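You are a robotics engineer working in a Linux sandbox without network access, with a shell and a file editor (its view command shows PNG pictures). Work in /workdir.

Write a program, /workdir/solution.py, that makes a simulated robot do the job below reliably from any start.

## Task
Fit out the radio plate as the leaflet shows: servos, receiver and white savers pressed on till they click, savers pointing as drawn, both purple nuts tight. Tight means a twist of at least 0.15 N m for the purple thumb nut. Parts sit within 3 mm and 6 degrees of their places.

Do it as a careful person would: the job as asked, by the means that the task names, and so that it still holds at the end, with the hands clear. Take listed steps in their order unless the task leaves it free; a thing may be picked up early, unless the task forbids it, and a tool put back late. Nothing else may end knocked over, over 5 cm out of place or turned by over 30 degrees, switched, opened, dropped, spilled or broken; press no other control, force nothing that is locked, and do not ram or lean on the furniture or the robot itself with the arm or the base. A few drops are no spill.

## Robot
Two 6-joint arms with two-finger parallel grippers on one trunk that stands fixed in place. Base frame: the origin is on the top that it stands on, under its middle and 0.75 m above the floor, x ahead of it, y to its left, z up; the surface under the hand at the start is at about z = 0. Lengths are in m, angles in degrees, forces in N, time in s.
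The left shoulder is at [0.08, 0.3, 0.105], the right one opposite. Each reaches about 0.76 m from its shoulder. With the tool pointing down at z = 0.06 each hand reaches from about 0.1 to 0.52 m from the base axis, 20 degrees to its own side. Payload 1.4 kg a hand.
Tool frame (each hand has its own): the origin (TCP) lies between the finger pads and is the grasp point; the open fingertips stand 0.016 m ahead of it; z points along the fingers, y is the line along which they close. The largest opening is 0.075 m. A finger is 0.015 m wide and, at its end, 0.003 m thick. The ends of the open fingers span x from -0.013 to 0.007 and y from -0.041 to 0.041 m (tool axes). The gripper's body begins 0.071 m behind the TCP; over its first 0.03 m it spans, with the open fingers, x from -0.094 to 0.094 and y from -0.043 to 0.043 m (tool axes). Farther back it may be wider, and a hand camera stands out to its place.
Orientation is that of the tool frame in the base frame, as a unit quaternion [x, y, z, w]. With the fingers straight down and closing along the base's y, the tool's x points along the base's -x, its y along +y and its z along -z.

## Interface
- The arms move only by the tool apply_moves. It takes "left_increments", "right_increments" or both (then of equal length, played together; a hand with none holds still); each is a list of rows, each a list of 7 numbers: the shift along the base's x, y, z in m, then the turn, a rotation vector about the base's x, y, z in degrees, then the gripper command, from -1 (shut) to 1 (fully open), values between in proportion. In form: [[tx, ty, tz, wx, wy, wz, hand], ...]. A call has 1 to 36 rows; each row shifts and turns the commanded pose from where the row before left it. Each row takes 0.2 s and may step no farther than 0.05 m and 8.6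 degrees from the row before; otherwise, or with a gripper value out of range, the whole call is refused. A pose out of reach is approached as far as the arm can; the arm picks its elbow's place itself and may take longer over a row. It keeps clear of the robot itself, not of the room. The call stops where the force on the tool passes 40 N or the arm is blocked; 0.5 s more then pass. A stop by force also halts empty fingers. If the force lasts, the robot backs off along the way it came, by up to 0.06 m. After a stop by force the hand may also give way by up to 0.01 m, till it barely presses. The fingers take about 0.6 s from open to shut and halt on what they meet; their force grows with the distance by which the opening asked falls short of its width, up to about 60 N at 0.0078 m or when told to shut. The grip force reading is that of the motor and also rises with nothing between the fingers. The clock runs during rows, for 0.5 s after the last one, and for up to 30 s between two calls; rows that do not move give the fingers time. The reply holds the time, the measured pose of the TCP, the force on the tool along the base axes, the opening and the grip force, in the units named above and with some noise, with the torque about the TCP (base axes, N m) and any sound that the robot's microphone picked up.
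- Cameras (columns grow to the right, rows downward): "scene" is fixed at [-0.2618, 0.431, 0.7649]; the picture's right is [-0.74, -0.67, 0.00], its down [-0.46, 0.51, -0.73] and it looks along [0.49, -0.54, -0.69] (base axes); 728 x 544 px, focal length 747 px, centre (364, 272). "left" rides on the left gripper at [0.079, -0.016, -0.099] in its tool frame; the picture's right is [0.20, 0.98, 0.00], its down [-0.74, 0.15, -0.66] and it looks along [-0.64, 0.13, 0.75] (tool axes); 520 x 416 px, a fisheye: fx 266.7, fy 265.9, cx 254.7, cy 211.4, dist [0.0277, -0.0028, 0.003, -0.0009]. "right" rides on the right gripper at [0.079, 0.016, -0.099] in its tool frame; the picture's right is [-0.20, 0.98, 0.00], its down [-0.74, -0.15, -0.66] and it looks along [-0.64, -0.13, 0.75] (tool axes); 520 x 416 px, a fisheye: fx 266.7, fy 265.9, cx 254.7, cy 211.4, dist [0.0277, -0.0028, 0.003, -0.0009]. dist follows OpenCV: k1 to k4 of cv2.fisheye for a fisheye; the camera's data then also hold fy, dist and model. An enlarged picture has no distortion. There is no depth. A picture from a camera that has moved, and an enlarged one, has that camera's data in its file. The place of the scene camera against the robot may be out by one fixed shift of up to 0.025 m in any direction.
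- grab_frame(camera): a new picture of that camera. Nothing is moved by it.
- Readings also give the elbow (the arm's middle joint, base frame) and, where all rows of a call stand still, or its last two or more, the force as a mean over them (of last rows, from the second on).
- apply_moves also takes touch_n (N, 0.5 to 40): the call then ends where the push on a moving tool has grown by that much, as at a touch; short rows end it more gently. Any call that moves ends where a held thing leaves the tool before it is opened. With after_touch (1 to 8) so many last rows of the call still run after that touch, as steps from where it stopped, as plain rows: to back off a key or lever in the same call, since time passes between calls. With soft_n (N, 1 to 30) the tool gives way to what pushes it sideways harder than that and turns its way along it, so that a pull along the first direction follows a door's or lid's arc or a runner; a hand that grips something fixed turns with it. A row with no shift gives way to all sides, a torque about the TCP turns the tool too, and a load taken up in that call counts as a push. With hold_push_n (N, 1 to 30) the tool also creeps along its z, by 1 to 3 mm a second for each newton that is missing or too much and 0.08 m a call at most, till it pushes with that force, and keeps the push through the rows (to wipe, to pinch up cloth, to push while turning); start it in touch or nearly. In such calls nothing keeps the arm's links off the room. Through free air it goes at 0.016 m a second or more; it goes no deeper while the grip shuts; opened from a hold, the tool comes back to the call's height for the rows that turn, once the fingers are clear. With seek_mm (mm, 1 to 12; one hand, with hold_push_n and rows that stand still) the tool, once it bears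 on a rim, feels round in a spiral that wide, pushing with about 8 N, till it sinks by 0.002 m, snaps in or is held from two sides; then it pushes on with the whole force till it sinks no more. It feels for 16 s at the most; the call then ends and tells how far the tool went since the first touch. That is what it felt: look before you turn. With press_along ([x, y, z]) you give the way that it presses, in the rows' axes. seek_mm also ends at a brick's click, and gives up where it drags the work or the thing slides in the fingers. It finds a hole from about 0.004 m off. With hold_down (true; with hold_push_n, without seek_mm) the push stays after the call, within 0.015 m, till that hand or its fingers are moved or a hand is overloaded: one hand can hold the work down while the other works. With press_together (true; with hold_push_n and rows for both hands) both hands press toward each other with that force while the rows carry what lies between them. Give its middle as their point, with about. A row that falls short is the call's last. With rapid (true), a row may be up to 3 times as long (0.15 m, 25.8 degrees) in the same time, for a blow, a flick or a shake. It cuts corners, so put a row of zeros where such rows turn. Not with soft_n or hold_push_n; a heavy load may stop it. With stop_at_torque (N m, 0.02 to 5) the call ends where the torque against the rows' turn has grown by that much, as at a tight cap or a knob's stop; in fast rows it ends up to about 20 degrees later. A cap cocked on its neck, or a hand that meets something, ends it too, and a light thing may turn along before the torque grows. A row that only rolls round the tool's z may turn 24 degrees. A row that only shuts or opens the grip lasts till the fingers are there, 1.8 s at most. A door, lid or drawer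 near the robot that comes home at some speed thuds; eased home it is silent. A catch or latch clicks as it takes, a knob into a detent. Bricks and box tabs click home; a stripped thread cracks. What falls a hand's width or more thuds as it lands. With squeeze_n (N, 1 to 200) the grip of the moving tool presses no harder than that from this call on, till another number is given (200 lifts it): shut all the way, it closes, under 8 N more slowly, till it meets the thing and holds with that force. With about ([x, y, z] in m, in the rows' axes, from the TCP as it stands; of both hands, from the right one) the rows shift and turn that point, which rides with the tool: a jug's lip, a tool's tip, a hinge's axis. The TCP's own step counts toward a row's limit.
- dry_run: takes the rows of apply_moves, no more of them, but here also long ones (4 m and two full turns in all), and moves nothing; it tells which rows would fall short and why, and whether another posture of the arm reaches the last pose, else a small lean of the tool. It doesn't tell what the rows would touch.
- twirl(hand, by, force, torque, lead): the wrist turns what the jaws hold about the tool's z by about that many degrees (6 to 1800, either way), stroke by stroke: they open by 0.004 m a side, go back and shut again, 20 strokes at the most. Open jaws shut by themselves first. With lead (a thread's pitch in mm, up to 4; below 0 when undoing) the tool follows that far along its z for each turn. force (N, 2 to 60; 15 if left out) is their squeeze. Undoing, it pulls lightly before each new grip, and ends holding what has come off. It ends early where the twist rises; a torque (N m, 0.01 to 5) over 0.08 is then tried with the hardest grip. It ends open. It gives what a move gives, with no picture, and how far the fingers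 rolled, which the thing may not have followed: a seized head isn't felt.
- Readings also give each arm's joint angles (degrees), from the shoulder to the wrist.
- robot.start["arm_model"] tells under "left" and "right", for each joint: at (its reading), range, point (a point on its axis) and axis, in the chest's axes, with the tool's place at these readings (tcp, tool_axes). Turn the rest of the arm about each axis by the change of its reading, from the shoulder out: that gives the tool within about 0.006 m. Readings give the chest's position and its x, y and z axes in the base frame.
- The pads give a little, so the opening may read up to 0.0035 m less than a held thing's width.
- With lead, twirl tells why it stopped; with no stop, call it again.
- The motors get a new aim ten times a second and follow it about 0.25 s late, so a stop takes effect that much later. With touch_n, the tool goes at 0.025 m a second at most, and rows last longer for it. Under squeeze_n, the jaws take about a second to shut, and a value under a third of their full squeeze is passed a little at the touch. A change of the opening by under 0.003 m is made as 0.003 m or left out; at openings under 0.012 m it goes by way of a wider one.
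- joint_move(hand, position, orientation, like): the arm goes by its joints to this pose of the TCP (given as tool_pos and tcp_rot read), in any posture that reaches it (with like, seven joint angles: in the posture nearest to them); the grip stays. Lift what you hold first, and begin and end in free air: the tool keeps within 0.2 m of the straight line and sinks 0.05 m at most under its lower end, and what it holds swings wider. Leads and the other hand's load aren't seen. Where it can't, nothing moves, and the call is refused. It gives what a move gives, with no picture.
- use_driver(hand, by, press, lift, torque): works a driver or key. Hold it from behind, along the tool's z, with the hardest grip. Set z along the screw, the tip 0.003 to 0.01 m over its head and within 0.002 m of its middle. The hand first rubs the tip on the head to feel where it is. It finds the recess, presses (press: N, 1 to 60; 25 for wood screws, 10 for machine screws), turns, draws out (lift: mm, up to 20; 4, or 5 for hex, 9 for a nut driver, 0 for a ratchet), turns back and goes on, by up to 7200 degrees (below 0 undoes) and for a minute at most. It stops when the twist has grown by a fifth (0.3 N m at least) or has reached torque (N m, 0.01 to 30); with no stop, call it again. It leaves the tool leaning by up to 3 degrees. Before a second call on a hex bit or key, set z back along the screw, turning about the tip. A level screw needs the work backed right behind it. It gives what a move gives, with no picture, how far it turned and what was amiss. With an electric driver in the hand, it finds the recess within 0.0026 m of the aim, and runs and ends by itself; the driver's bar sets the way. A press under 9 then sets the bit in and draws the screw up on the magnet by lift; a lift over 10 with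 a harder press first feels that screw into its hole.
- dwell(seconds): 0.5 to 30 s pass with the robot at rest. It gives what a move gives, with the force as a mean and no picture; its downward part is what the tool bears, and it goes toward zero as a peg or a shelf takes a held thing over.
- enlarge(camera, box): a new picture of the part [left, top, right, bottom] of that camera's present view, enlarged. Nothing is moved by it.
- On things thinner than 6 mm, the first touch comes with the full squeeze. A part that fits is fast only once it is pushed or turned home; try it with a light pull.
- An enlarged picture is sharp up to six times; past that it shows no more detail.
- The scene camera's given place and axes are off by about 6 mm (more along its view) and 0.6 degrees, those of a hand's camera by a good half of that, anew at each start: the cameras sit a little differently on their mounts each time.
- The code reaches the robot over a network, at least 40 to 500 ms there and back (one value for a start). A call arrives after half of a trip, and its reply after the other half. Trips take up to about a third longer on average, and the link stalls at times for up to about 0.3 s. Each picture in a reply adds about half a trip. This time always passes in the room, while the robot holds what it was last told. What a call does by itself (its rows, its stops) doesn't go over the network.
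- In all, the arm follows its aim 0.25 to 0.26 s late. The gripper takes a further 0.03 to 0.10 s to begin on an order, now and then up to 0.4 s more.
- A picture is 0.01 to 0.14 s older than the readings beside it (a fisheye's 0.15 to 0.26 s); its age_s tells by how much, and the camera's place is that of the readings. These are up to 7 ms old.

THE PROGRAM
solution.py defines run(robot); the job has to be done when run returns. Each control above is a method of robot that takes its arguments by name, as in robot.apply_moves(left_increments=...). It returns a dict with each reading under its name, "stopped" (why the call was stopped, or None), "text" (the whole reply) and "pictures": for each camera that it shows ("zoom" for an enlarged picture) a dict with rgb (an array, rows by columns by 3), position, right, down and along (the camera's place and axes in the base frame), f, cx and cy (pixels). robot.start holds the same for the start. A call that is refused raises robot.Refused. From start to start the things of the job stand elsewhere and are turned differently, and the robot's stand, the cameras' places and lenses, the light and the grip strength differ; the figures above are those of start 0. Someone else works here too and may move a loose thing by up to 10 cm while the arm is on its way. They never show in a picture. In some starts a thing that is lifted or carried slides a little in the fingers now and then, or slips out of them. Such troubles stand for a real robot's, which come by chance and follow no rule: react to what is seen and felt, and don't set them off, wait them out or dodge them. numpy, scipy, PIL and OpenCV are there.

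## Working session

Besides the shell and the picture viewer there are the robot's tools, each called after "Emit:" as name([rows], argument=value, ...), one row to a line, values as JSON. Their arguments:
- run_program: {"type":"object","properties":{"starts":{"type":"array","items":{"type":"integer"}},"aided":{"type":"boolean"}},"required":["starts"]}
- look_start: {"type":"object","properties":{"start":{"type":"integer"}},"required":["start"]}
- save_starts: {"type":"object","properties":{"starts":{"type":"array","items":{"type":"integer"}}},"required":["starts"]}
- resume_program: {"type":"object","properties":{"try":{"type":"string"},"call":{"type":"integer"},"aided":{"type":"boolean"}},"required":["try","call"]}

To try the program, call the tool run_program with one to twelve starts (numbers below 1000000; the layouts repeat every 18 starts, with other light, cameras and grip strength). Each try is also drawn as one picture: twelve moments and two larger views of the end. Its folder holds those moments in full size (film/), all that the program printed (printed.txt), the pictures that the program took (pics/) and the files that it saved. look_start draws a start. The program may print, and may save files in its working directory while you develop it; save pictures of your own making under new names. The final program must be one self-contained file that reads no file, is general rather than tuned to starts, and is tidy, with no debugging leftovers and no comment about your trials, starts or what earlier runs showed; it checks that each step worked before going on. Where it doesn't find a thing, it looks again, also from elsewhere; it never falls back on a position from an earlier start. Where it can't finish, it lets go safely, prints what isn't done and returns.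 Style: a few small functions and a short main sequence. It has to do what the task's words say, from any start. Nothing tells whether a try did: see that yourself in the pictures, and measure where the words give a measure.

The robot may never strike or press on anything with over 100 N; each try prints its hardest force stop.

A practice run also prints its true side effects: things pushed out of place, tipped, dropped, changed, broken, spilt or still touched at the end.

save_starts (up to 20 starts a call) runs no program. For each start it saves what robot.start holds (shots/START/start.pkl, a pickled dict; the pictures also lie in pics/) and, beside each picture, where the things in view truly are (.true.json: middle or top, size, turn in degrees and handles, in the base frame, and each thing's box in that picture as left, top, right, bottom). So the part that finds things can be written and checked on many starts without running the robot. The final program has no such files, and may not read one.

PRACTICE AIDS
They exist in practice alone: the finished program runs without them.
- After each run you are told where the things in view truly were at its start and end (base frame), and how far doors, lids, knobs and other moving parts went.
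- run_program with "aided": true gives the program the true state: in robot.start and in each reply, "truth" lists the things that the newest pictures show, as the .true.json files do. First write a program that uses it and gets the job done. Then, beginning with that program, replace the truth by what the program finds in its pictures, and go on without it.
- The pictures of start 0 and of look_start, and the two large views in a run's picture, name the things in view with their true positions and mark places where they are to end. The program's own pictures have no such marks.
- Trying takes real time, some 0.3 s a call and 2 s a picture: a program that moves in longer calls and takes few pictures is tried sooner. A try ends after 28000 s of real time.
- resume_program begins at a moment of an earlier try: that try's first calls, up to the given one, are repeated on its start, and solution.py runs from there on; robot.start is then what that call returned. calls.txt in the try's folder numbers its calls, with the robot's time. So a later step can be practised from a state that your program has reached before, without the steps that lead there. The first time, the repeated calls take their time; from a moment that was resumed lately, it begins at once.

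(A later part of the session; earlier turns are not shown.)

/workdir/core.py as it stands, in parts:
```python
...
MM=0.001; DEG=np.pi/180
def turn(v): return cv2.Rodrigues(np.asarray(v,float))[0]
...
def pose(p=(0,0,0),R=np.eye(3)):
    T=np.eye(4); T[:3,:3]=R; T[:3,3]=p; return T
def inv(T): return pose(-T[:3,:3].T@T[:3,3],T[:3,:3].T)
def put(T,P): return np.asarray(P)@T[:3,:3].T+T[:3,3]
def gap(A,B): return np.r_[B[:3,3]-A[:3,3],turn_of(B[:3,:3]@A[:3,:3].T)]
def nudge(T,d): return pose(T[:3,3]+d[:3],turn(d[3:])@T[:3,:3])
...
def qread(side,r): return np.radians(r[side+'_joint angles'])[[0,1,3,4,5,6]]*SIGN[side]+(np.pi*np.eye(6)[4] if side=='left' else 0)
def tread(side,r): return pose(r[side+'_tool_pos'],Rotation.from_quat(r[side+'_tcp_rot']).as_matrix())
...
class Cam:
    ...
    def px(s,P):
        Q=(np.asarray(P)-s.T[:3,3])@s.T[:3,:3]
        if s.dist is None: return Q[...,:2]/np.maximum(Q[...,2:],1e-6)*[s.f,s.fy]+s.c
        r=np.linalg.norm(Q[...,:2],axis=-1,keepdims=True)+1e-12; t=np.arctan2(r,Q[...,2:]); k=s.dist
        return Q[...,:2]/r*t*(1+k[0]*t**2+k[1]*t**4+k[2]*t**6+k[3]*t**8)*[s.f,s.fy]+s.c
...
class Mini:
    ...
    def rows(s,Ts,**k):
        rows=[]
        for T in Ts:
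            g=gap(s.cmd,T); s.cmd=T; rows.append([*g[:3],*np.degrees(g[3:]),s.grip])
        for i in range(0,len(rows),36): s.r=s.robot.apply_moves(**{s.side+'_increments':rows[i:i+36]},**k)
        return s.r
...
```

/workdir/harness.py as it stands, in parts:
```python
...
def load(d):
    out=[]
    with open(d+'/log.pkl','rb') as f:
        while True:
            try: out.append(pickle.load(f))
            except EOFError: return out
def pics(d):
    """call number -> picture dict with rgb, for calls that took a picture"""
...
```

View /workdir/tmp/a.png

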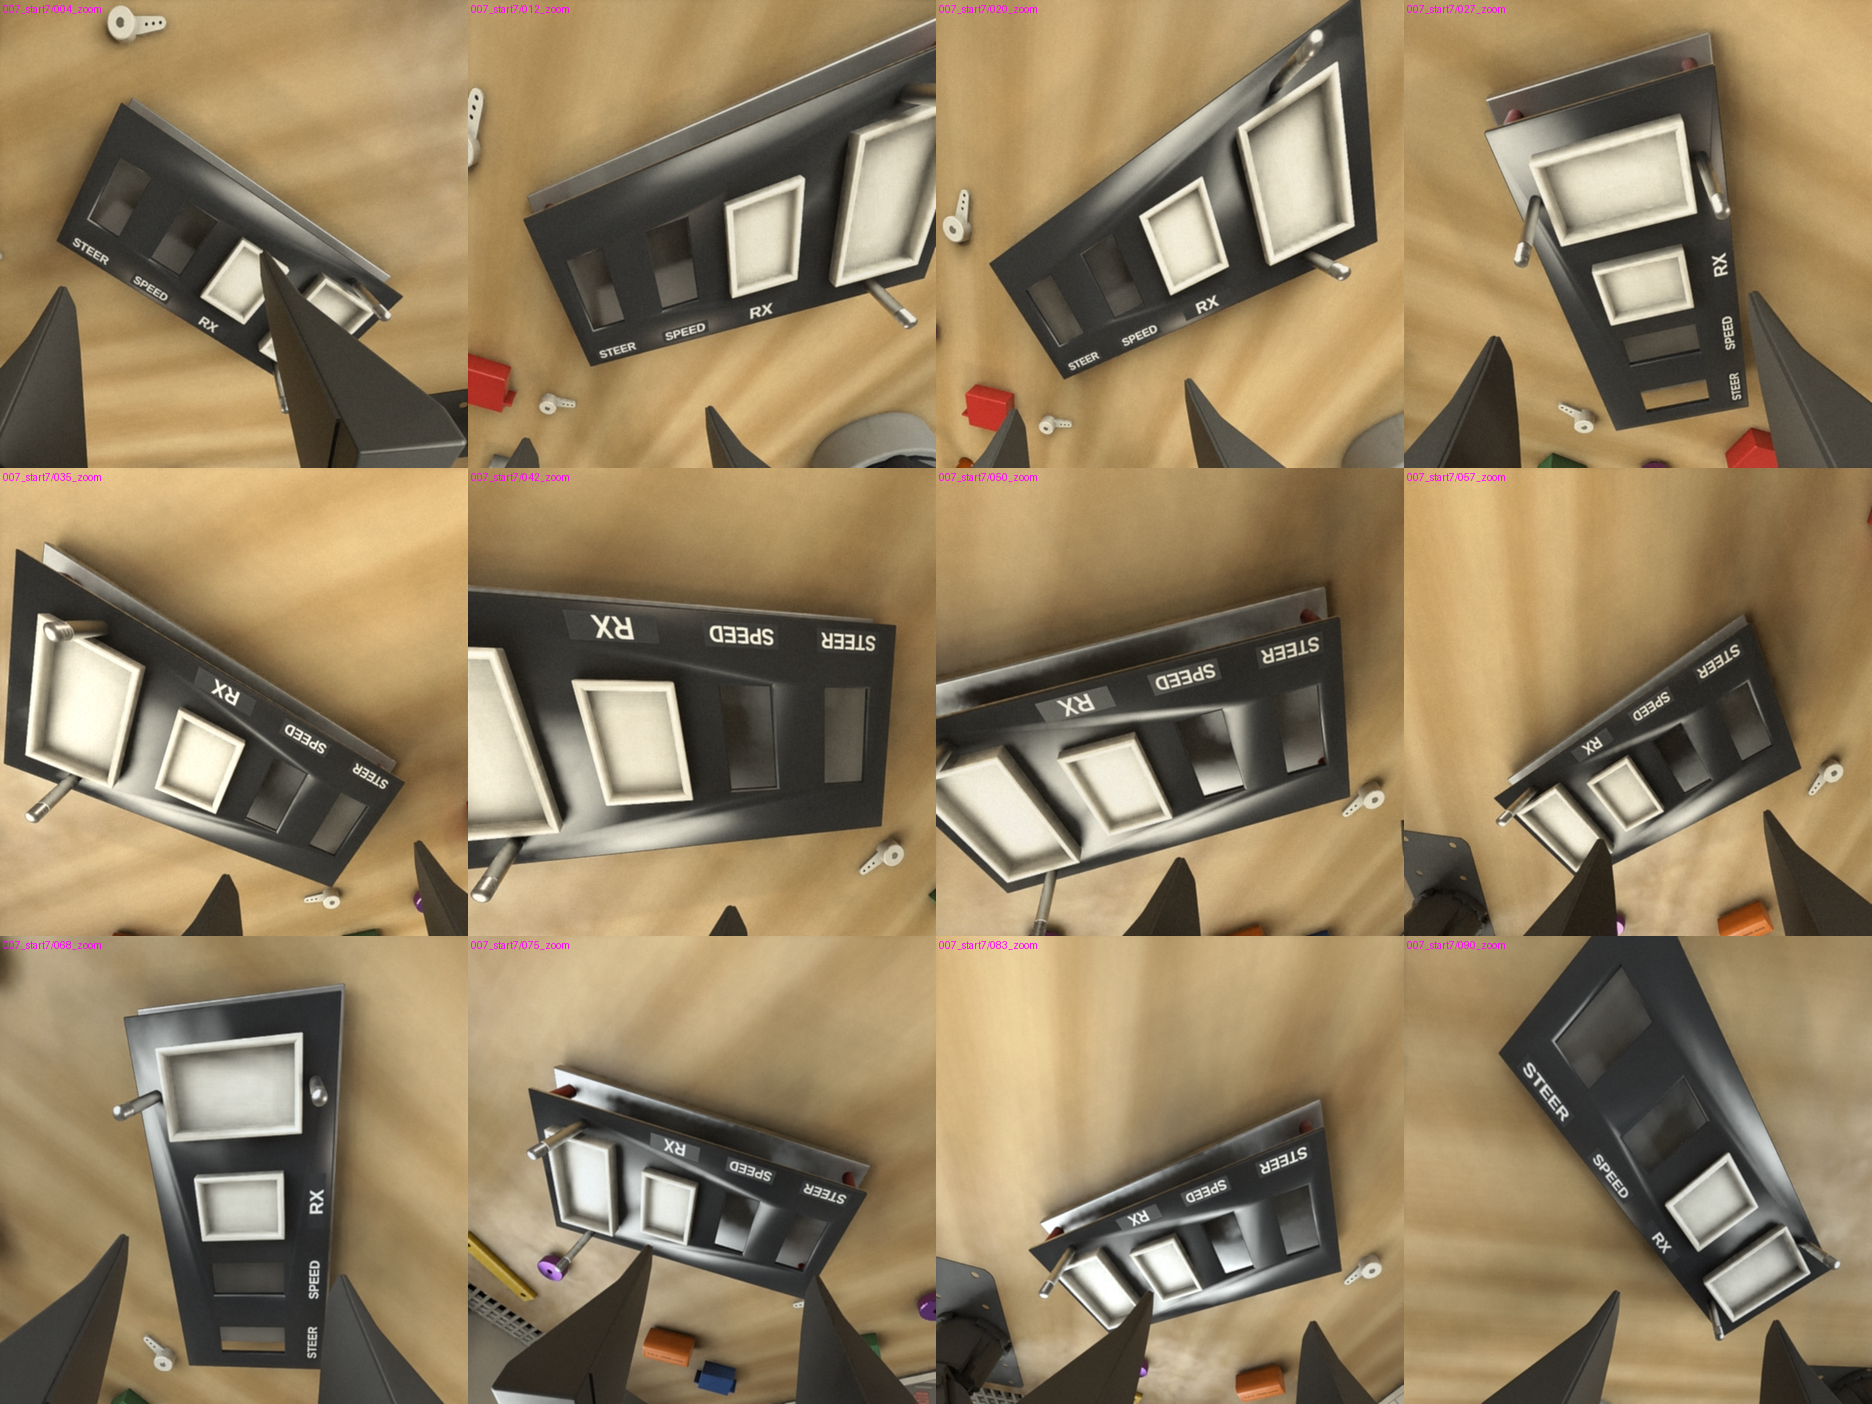

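```bash
cd /workdir; cat > vis.py <<'EOF'
from core import *
def rect(cx,cy,a,b): return np.array([[cx-a,cy-b],[cx+a,cy-b],[cx+a,cy+b],[cx-a,cy+b]],float)
def ring(cx,cy,r,n=48):
    a=np.arange(n)*2*np.pi/n; return np.c_[cx+r*np.cos(a),cy+r*np.sin(a)]
def planes(points):
    e=ConvexHull(points).equations; return e[np.unique(e.round(6),axis=0,return_index=True)[1]]
class Shape:
    """Sizes in mm. Convex solids that hide things, and points on the edges that show in a picture."""
    def __init__(s,step):
        s.step=step; s.solids=[]; s.corners=[]; s.rows=[]; s.frame=np.eye(3)
    def line(s,a,b,A,B,sharp=True,weight=1.0):
        a,b=np.array(a,float),np.array(b,float); L=np.linalg.norm(b-a); n=max(1,int(np.ceil(L/s.step-0.3)))
        F=s.frame
        for t in (np.arange(n)+.5)/n:
            s.rows.append(np.r_[F@(a+(b-a)*t)*MM,F@(b-a)/L,F@A,F@B,sharp,weight*min(1,L/n/s.step)])
    def rim(s,poly,z,up=1,out=1,weight=1.0,sharp=True):
        for a,b in zip(poly,np.roll(poly,-1,0)):
            d=(b-a)/np.linalg.norm(b-a); s.line([*a,z],[*b,z],[0,0,up],[out*d[1],-out*d[0],0],sharp,weight)
    def solid(s,poly,z0,z1):
        poly=poly[::max(1,len(poly)//16)]
        P=np.vstack([np.c_[poly,np.full(len(poly),z)] for z in (z0,z1)])@s.frame.T*MM
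        s.solids.append(planes(P)); s.corners.append(P)
    def prism(s,poly,z0,z1,top=1.0,foot=1.0,sides=1.0,solid=True):
        if solid: s.solid(poly,z0,z1)
        if top: s.rim(poly,z1,1,1,top)
        if foot: s.rim(poly,z0,-1,1,foot)
        d=np.roll(poly,-1,0)-poly; N=np.c_[d[:,1],-d[:,0],0*d[:,0]]; N/=np.linalg.norm(N,axis=1)[:,None]
        if sides:
            for p,A,B in zip(poly,N,np.roll(N,1,0)): s.line([*p,z0],[*p,z1],A,B,A@B<0.5,sides)
    def done(s):
        R=np.array(s.rows); s.P,s.T,s.A,s.B=R[:,0:3],R[:,3:6],R[:,6:9],R[:,9:12]; s.sharp=R[:,12]>0; s.w=R[:,13]
        s.hull=np.vstack(s.corners); return s
def hidden(P,eye,solids):
    out=np.zeros(len(P),bool); D=eye-P
    for E in solids:
        a=P@E[:,:3].T+E[:,3]; b=D@E[:,:3].T
        t=-a/np.where(np.abs(b)<1e-12,1e-12,b)
        out|=np.maximum(np.where(b<0,t,-1).max(1),0)<np.minimum(np.where(b>=0,t,2).min(1),1)
    return out
def feature(rgb,lum=1.0,chroma=1.5,blur=0.9):
    I=np.sqrt(cv2.GaussianBlur(rgb.astype(np.float32),(0,0),blur)+6)
    L=I.mean(2)
    return np.dstack([lum*L,chroma*(I[...,0]-I[...,1])*12/L,chroma*(I[...,2]-(I[...,0]+I[...,1])/2)*12/L]).astype(np.float32)
def sample(F,uv):
    sh=uv.shape[:-1]; u=uv.reshape(-1,sh[-1],2).astype(np.float32)
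    return cv2.remap(F,u[...,0],u[...,1],cv2.INTER_LINEAR,borderMode=cv2.BORDER_REPLICATE).reshape(*sh,-1)
def seen(shape,T,cam,others=()):
    eye=put(inv(T),cam.T[:3,3]); V=eye-shape.P; V/=np.linalg.norm(V,axis=1)[:,None]
    a,b=(V*shape.A).sum(1),(V*shape.B).sum(1)
    outline=(a>0)!=(b>0)
    i=np.flatnonzero(outline|(shape.sharp&(a>0)&(b>0)))
    i=i[~hidden(shape.P[i]+(shape.A[i]+shape.B[i])*0.25*MM,eye,shape.solids)]
    W=put(T,shape.P[i]); uv=cam.px(W); h,w=cam.rgb.shape[:2]
    keep=(uv[:,0]>3)&(uv[:,0]<w-4)&(uv[:,1]>3)&(uv[:,1]<h-4)&((W-cam.T[:3,3])@cam.T[:3,2]>0.01)
    for solids,To in others:
        Ti=inv(To); keep&=~hidden(put(Ti,W),put(Ti,cam.T[:3,3]),solids)
    return i[keep],outline[i[keep]]
def across(shape,T,cam,i):
    W=put(T,shape.P[i]); uv=cam.px(W); t=cam.px(W+shape.T[i]@T[:3,:3].T*1e-4)-uv
    t/=np.linalg.norm(t,axis=1)[:,None]+1e-12
    return W,uv,t,np.c_[-t[:,1],t[:,0]]
def edge_strength(F,uv,t,n,reach):
    s=np.arange(-reach-1,reach+1.1,1.0)
    g=sum(sample(F,uv[:,None]+s[None,:,None]*n[:,None]+k*t[:,None]) for k in (-1.5,0,1.5))/3
    return s[1:-1],np.linalg.norm(g[:,2:]-g[:,:-2],axis=2)/2
def match(F,uv,t,n,sigma,floor=0.12):
    s,G=edge_strength(F,uv,t,n,int(2.5*sigma)+2)
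    peak=(G[:,1:-1]>=G[:,:-2])&(G[:,1:-1]>G[:,2:])
    S=np.where(peak,G[:,1:-1]**2/(G[:,1:-1]**2+(3*floor)**2)*np.exp(-0.5*(s[1:-1]/sigma)**2),0)
    k=S.argmax(1); r=np.arange(len(k)); a,b,c=G[r,k],G[r,k+1],G[r,k+2]
    off=s[k+1]+np.clip(0.5*(a-c)/np.minimum(a-2*b+c,-1e-6),-.5,.5)
    return off,np.where(S[r,k]>0,b**2/(b**2+(3*floor)**2),0)
def jac(cam,W,n,origin):
    uv=cam.px(W); D=np.stack([((cam.px(W+e*1e-5)-uv)*n).sum(1)/1e-5 for e in np.eye(3)],1)
    return np.c_[D,np.cross(W-origin,D)]
def fit(shape,T,cams,info,T0=None,others=(),sigmas=(10,6,4,2.5,1.6,1.2,1.2),inner=0.5):
    T0=T if T0 is None else T0
    for sigma in sigmas:
        obs=[]
        for cam in cams:
            i,outline=seen(shape,T,cam,others)
            if len(i)<4: continue
            W,uv,t,n=across(shape,T,cam,i); off,q=match(cam.F,uv,t,n,sigma)
            obs.append((jac(cam,W,n,T[:3,3]),off,q,shape.w[i]*np.where(outline,1,inner)))
        if not obs: return T,0.0,info,0
        J,off,q,w0=[np.concatenate(x) for x in zip(*obs)]; d=np.zeros(6); e0=gap(T,T0)
        for _ in range(5):
            w=w0*q/(1+((off-J@d)/(0.6*sigma))**2)**2/(sigma*1.5)**2
            H=J.T@(J*w[:,None])+info; d=np.linalg.solve(H,J.T@(w*off)+info@e0)
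        T=nudge(T,d)
    score=(w0*q*np.exp(-0.5*((off-J@d)/1.0)**2)).sum()/w0.sum()
    return T,score,H,w0.sum()
def shifts(shape,T,cam,reach,others=(),best=3,blur=3):
    """Picture shifts at which the shape's edges lie on edges of the picture."""
    i,_=seen(shape,T,cam,others)
    if len(i)<4: return []
    W,uv,t,n=across(shape,T,cam,i); k=blur
    F=cv2.resize(cv2.GaussianBlur(cam.F,(0,0),k*.6),None,fx=1/k,fy=1/k,interpolation=cv2.INTER_AREA)
    gx,gy=cv2.Sobel(F,-1,1,0)/8,cv2.Sobel(F,-1,0,1)/8; r=int(reach/k)+1; h,w=F.shape[:2]
    bins=np.round(np.arctan2(n[:,1],n[:,0])/np.pi*12).astype(int)%12; S=np.zeros((2*r+1,2*r+1),np.float32)
    for b in np.unique(bins):
        a=b*np.pi/12; G=np.linalg.norm(gx*np.cos(a)+gy*np.sin(a),axis=2); G=np.maximum(G-0.7*np.linalg.norm(gy*np.cos(a)-gx*np.sin(a),axis=2),0)
        G=np.pad(G/(G+0.8),r)
        for (x,y),wt in zip(np.minimum(((uv[bins==b]+.5)/k).astype(int),[w-1,h-1]),shape.w[i][bins==b]): S+=wt*G[y:y+2*r+1,x:x+2*r+1]
    y,x=np.nonzero(S==cv2.dilate(S,np.ones((5,5)))); o=np.argsort(-S[y,x])[:best]
    return [(S[y[j],x[j]]/shape.w[i].sum(),(np.array([x[j],y[j]])-r)*float(k),uv.mean(0)) for j in o]
def ray(cam,uv):
    d=(np.asarray(uv,float)-cam.c)/[cam.f,cam.fy]
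    if cam.dist is not None:
        r=np.linalg.norm(d,axis=-1,keepdims=True)+1e-12; t=r; k=cam.dist
        for _ in range(5): t=r/(1+k[0]*t**2+k[1]*t**4+k[2]*t**6+k[3]*t**8)
        v=np.concatenate([d/r*np.sin(t),np.cos(t)],-1)
    else:
        v=np.concatenate([d,np.ones(d.shape[:-1]+(1,))],-1); v/=np.linalg.norm(v,axis=-1,keepdims=True)
    return v@cam.T[:3,:3].T
def swing(T,cam,v):
    c=cam.T[:3,3]; return pose(c,turn(v))@pose(-c)@T
def draw(shape,T,cam,others=(),img=None,col=(0,255,0),scale=1):
    img=cv2.resize(cam.rgb,None,fx=scale,fy=scale,interpolation=cv2.INTER_CUBIC) if img is None else img
    i,_=seen(shape,T,cam,others)
    for u in cam.px(put(T,shape.P[i])): cv2.circle(img,tuple(np.round(((u+.5)*scale-.5)*16).astype(int)),10,col,-1,cv2.LINE_AA,4)
    return img
def tile(imgs,out,cols):
    from PIL import Image
    h=max(i.shape[0] for i in imgs); w=max(i.shape[1] for i in imgs); rows=(len(imgs)+cols-1)//cols
    M=np.zeros((h*rows,w*cols,3),np.uint8)
    for k,i in enumerate(imgs): M[k//cols*h:k//cols*h+i.shape[0],k%cols*w:k%cols*w+i.shape[1]]=i
    Image.fromarray(M).save(out)
PLATE=dict(dx=96,dy=44,dz=39.5,dt=2.5,bz=7,sx=66,sy=35,sz=89,sr=2.7,rxx=14,rxa=15.7,rxb=21.0,rxz=47,rxw=2.4,bax=66,baa=17.6,bab=29.3,baz=48.5,baw=2.4,w1=-75,w2=-31,wa=10.4,wb=20.5,bx=100,by=48)
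def plate_shape(p=PLATE):
    s=Shape(2.5)
    s.prism(rect(0,0,p['bx'],p['by']),0,p['bz'],.5,.3,.3)
    s.prism(rect(0,0,p['dx'],p['dy']),p['dz']-p['dt'],p['dz'])
    for x in (p['w1'],p['w2']): s.rim(rect(x,0,p['wa'],p['wb']),p['dz'],1,-1,.7)
    for x,a,b,z,w in ((p['rxx'],p['rxa'],p['rxb'],p['rxz'],p['rxw']),(p['bax'],p['baa'],p['bab'],p['baz'],p['baw'])):
        s.prism(rect(x,0,a,b),p['dz'],z,1.5,1.5,1.5); s.rim(rect(x,0,a-w,b-w),z,1,-1,.5)
    for y in (-p['sy'],p['sy']): s.prism(ring(p['sx'],y,p['sr'],24),p['dz'],p['sz']-2,0,0,1)
    return s.done()
EOF
cat > tmp/p1.py <<'EOF'
import sys,time; sys.path.insert(0,'/workdir')
from vis import *; from harness import *
np.set_printoptions(precision=2,suppress=True,linewidth=200)
S=plate_shape(); out=[]; imgs=[]
for d in sys.argv[1:]:
    L=load(d); PI=pics(d)
    for a,b in zip(L,L[1:]):
        if b[1]!='note:plate': continue
        cam=Cam(rgb(PI[a[0]])); cam.F=feature(cam.rgb); P=b[2]['P']; t=time.time()
        c=[]
        for roll in (-4,0,4):
            T=swing(P,cam,cam.T[:3,2]*roll*DEG)
            for sc,sh,m in shifts(S,T,cam,cam.f*0.15,best=2): c.append((sc,swing(T,cam,np.cross(ray(cam,m),ray(cam,m+sh)))))
        c.sort(key=lambda x:-x[0])
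        r=max((fit(S,T,[cam],np.diag([1/.02**2]*3+[1/.1**2]*3)) for _,T in c[:3]),key=lambda r:r[1])
        Tr=tread(b[2]['side'],a[3]); X=P@inv(r[0]); g=gap(Tr,X@Tr)
        print(d[-7:],a[0],b[2]['side'],round(r[1],2),round(r[3]),g[:3]*1000,g[3:]/DEG,round(time.time()-t,2))
        out.append(dict(d=d,n=a[0],side=b[2]['side'],T=r[0],P=P,score=r[1],Tr=Tr,q=qread(b[2]['side'],a[3]),qc=b[2]['qc'],H=r[2],camT=cam.T)); imgs.append(draw(S,r[0],cam))
import pickle; pickle.dump(out,open('tmp/platefits.pkl','wb'))
tile(imgs[::9][:6],'tmp/a.png',3)
EOF
python3 tmp/p1.py runs/007_start7 runs/007_start11 | awk 'NR%2==1'
```

```text
Traceback (most recent call last):
  File "/workdir/tmp/p1.py", line 16, in <module>
    Tr=tread(b[2]['side'],a[3]); X=P@inv(r[0]); g=gap(Tr,X@Tr)
  File "/workdir/core.py", line 40, in tread
    def tread(side,r): return pose(r[side+'_tool_pos'],Rotation.from_quat(r[side+'_tcp_rot']).as_matrix())
                                   ~^^^^^^^^^^^^^^^^^^
KeyError: 'right_tool_pos'
```

View /workdir/tmp/a.png

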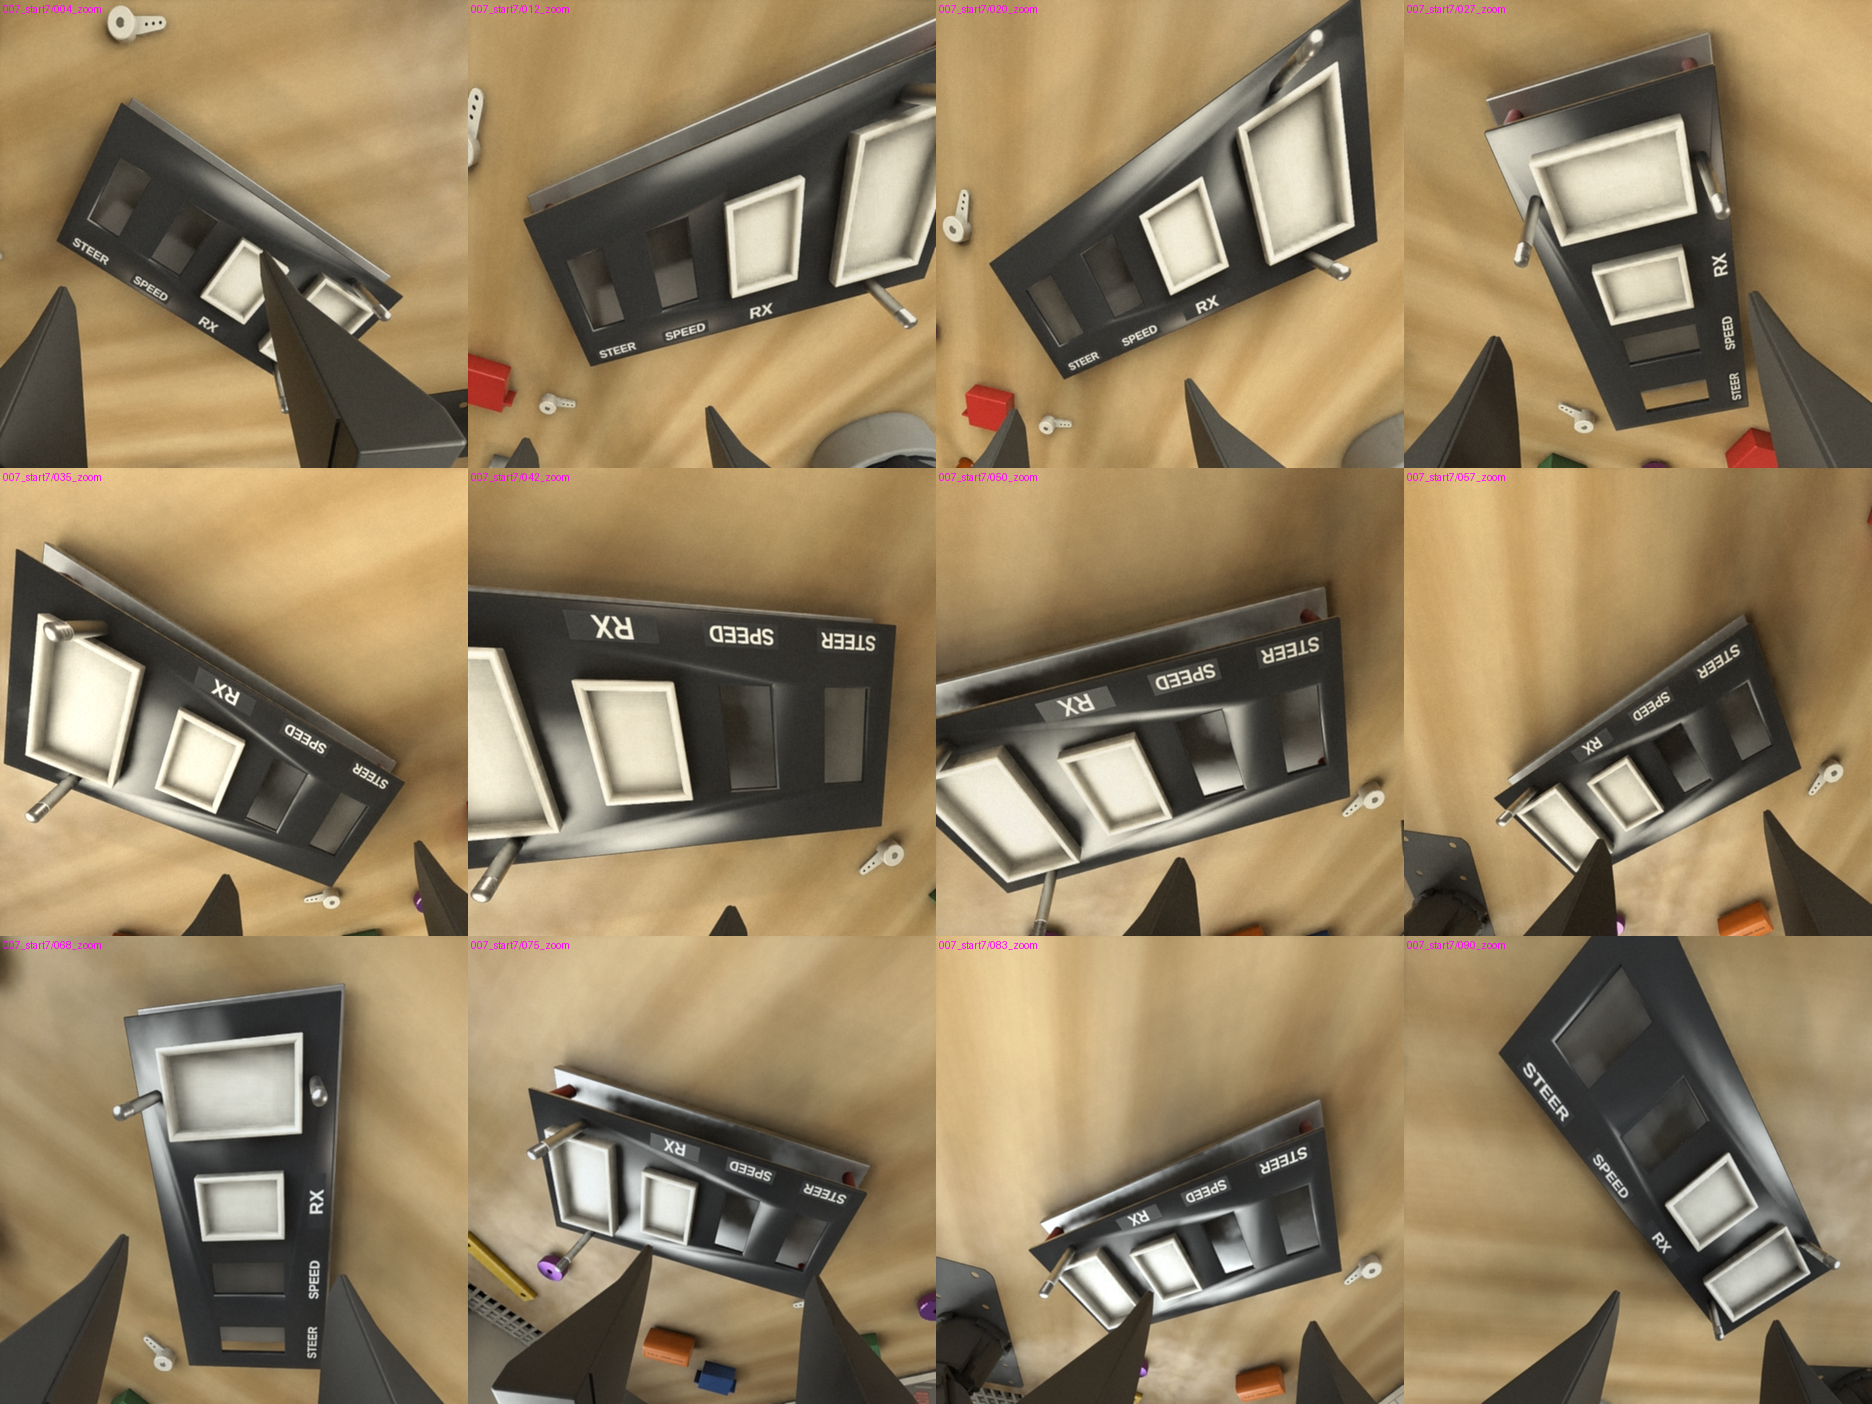

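```bash
cd /workdir; python3 - <<'EOF'
s=open('tmp/p1.py').read()
s=s.replace("    L=load(d); PI=pics(d)\n","    L=load(d); PI=pics(d); st=L[0][3]; C={k:inv(tread(k,st))@Cam(st['pictures'][k]).T for k in('left','right')}\n")
s=s.replace("Tr=tread(b[2]['side'],a[3])","Tr=cam.T@inv(C[b[2]['side']])").replace("q=qread(b[2]['side'],a[3])","q=ik(b[2]['side'],Tr)")
open('tmp/p1.py','w').write(s)
EOF
python3 tmp/p1.py runs/007_start7 runs/007_start11 | awk 'NR%2==1'
```

```text
_start7 3 right 0.49 641 [-3.26  7.11 -1.  ] [ 0.02 -1.02  2.38] 0.14
_start7 7 right 0.57 619 [-4.13  8.23 -3.82] [ 0.77 -0.48  2.51] 0.11
_start7 11 right 0.53 644 [-0.64  6.24 -5.52] [ 0.92 -0.66  2.51] 0.14
_start7 15 right 0.55 610 [-5.23  6.34 -4.4 ] [ 0.46 -1.09  2.53] 0.12
_start7 19 right 0.66 233 [-6.93  4.62 -3.8 ] [ 0.3  -2.93  2.34] 0.07
_start7 23 right 0.49 606 [-7.6   5.72 -4.47] [ 0.21 -2.54  2.83] 0.13
_start7 27 right 0.54 659 [-4.29  7.81 -4.26] [-0.07 -1.81  2.35] 0.14
_start7 31 right 0.55 654 [-4.57  8.12 -2.35] [-0.3  -2.14  2.32] 0.14
_start7 35 right 0.53 660 [-3.59  9.13 -1.32] [-0.69 -2.33  2.42] 0.12
_start7 39 right 0.52 548 [-4.48  9.05 -2.9 ] [-0.72 -1.65  2.31] 0.13
_start7 43 right 0.56 659 [-3.17 10.74 -1.38] [-0.51 -1.66  2.26] 0.13
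_start7 49 left 0.46 497 [-1.23  1.8  -0.41] [0.01 0.36 1.58] 0.1
_start7 53 left 0.57 636 [-2.17  2.5   0.8 ] [1.09 0.67 2.04] 0.12
_start7 57 left 0.51 640 [-6.86  5.9   3.  ] [2.29 2.2  2.3 ] 0.13
_start7 61 left 0.28 622 [ 3.19  1.99 -4.33] [-2.53  0.64  0.63] 0.13
_start7 65 left 0.34 638 [-0.59  1.42  3.59] [6.45 4.45 2.85] 0.13
_start7 69 left 0.59 585 [ 4.52 11.89 -1.33] [3.92 1.72 1.45] 0.11
start11 3 right 0.59 657 [-3.13  7.   -4.14] [ 0.02 -0.89  1.3 ] 0.14
start11 7 right 0.59 609 [-4.98  4.33 -6.46] [ 1.49 -1.39  1.03] 0.12
start11 11 right 0.58 457 [-2.94  6.19 -5.87] [ 0.63 -1.71  0.98] 0.11
start11 15 right 0.57 479 [-1.09  4.05 -3.41] [ 0.63 -1.11  0.82] 0.1
start11 19 right 0.56 586 [-2.    4.35 -5.98] [ 0.96 -1.46  0.79] 0.12
start11 23 right 0.54 691 [-0.84  1.46 -7.33] [ 0.49 -2.7   0.94] 0.13
start11 27 right 0.6 640 [-0.61  2.79 -5.26] [-0.23 -1.66  0.88] 0.13
start11 31 right 0.6 630 [ 0.01  1.1  -5.44] [ 0.32 -0.82  1.02] 0.13
start11 35 right 0.57 599 [-0.52 -0.05 -5.62] [-0.09 -1.28  0.73] 0.11
start11 39 right 0.57 683 [-1.09  0.91 -5.11] [ 0.27 -0.76  1.05] 0.14
start11 43 right 0.59 682 [-1.32  0.95 -3.97] [ 0.21 -0.47  0.97] 0.14
start11 49 left 0.56 472 [-1.56 -3.85 -3.45] [-1.18 -0.12  5.04] 0.11
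start11 53 left 0.54 631 [-5.09 -1.7  -5.01] [-2.57 -0.12  4.8 ] 0.13
start11 57 left 0.53 677 [-5.55 -2.82 -3.23] [-0.32  0.96  5.45] 0.14
start11 61 left 0.65 609 [-6.92 -1.4  -4.03] [0.45 0.69 5.53] 0.12
start11 65 left 0.6 533 [-6.86  1.66 -6.4 ] [-0.7   0.53  5.39] 0.1
start11 69 left 0.6 682 [-3.6   1.95 -4.19] [1.43 1.73 4.69] 0.14
```

```bash
cd /workdir; cat > refine.py <<'EOF'
from vis import *
def refine(make,p,free,views,iters=6,sigmas=(2.5,2,1.5,1.2,1.2,1.2),reg=2.0,inner=0.5):
    """views: list of dict(cams,T,info,T0,others); refines the free sizes of make(p) together with the poses"""
    p=dict(p)
    for it in range(iters):
        S=make(p); dP=[]
        for k in free:
            for h in (1e-3,-1e-3):
                q=dict(p); q[k]+=h; S2=make(q)
                if S2.P.shape==S.P.shape: break
            dP.append((S2.P-S.P)/h)
        dP=np.array(dP); Hs=np.eye(len(free))/reg**2; gs=np.zeros(len(free)); sg=sigmas[min(it,len(sigmas)-1)]; sc=[]
        for v in views:
            v['T'],s,_,_=fit(S,v['T'],v['cams'],v['info'],v.get('T0'),v.get('others',()),sigmas=(sg*1.5,sg,sg),inner=inner); sc.append(s); v['score']=s
            A=[];B=[];o=[];ws=[]
            for cam in v['cams']:
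                i,outl=seen(S,v['T'],cam,v.get('others',()))
                if len(i)<4: continue
                W,uv,t,n=across(S,v['T'],cam,i); off,q=match(cam.F,uv,t,n,sg)
                J=jac(cam,W,n,v['T'][:3,3]); A.append(J); B.append(np.einsum('kij,ij->ik',dP[:,i]@v['T'][:3,:3].T,J[:,:3])); o.append(off)
                ws.append(S.w[i]*np.where(outl,1,inner)*q/(1+(off/sg)**2)**2/(1.5*sg)**2)
            if not A: continue
            A,B,o,w=map(np.concatenate,(A,B,o,ws))
            Haa=A.T@(A*w[:,None])+v['info']; Hab=A.T@(B*w[:,None]); ga=A.T@(w*o)+v['info']@gap(v['T'],v.get('T0',v['T']))
            Hs+=B.T@(B*w[:,None])-Hab.T@np.linalg.solve(Haa,Hab); gs+=B.T@(w*o)-Hab.T@np.linalg.solve(Haa,ga)
        d=np.linalg.solve(Hs,gs)*1.3
        for k,x in zip(free,d): p[k]=round(float(p[k]+x),3)
    print('score',np.mean(sc).round(3),{k:(round(p[k],2),round(float(e),2)) for k,e in zip(free,np.sqrt(np.diag(np.linalg.inv(Hs))))})
    return p
EOF
cat > tmp/p2.py <<'EOF'
import sys,time,pickle; sys.path.insert(0,'/workdir')
from refine import *; from harness import *
F=[f for f in pickle.load(open('tmp/platefits.pkl','rb')) if f['score']>.45]
PI={d:pics(d) for d in set(f['d'] for f in F)}
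V=[]
for f in F:
    cam=Cam(rgb(PI[f['d']][f['n']])); cam.F=feature(cam.rgb)
    V.append(dict(cams=[cam],T=f['T'],info=np.diag([1/.02**2]*3+[1/.1**2]*3)))
p=refine(plate_shape,PLATE,[k for k in PLATE if k not in('dx','dz')],V,iters=10)
for f,v in zip(F,V): f['T']=v['T']
pickle.dump(F,open('tmp/platefits2.pkl','wb'))
S=plate_shape(p)
tile([draw(S,v['T'],v['cams'][0],scale=2)[150:900] for v in [V[4],V[12],V[17],V[40]]],'tmp/a.png',2)
EOF
python3 tmp/p2.py
```

```text
score 0.728 {'dy': (43.9, 0.02), 'dt': (-0.21, 0.14), 'bz': (7.59, 0.18), 'sx': (66.08, 0.04), 'sy': (34.96, 0.02), 'sz': (89.0, 2.0), 'sr': (2.49, 0.01), 'rxx': (14.06, 0.03), 'rxa': (16.44, 0.02), 'rxb': (21.46, 0.02), 'rxz': (47.18, 0.06), 'rxw': (2.89, 0.04), 'bax': (66.1, 0.03), 'baa': (18.09, 0.02), 'bab': (29.58, 0.02), 'baz': (50.25, 0.06), 'baw': (2.83, 0.04), 'w1': (-73.89, 0.04), 'w2': (-29.91, 0.05), 'wa': (10.3, 0.03), 'wb': (20.34, 0.04), 'bx': (99.98, 0.05), 'by': (47.7, 0.03)}
```

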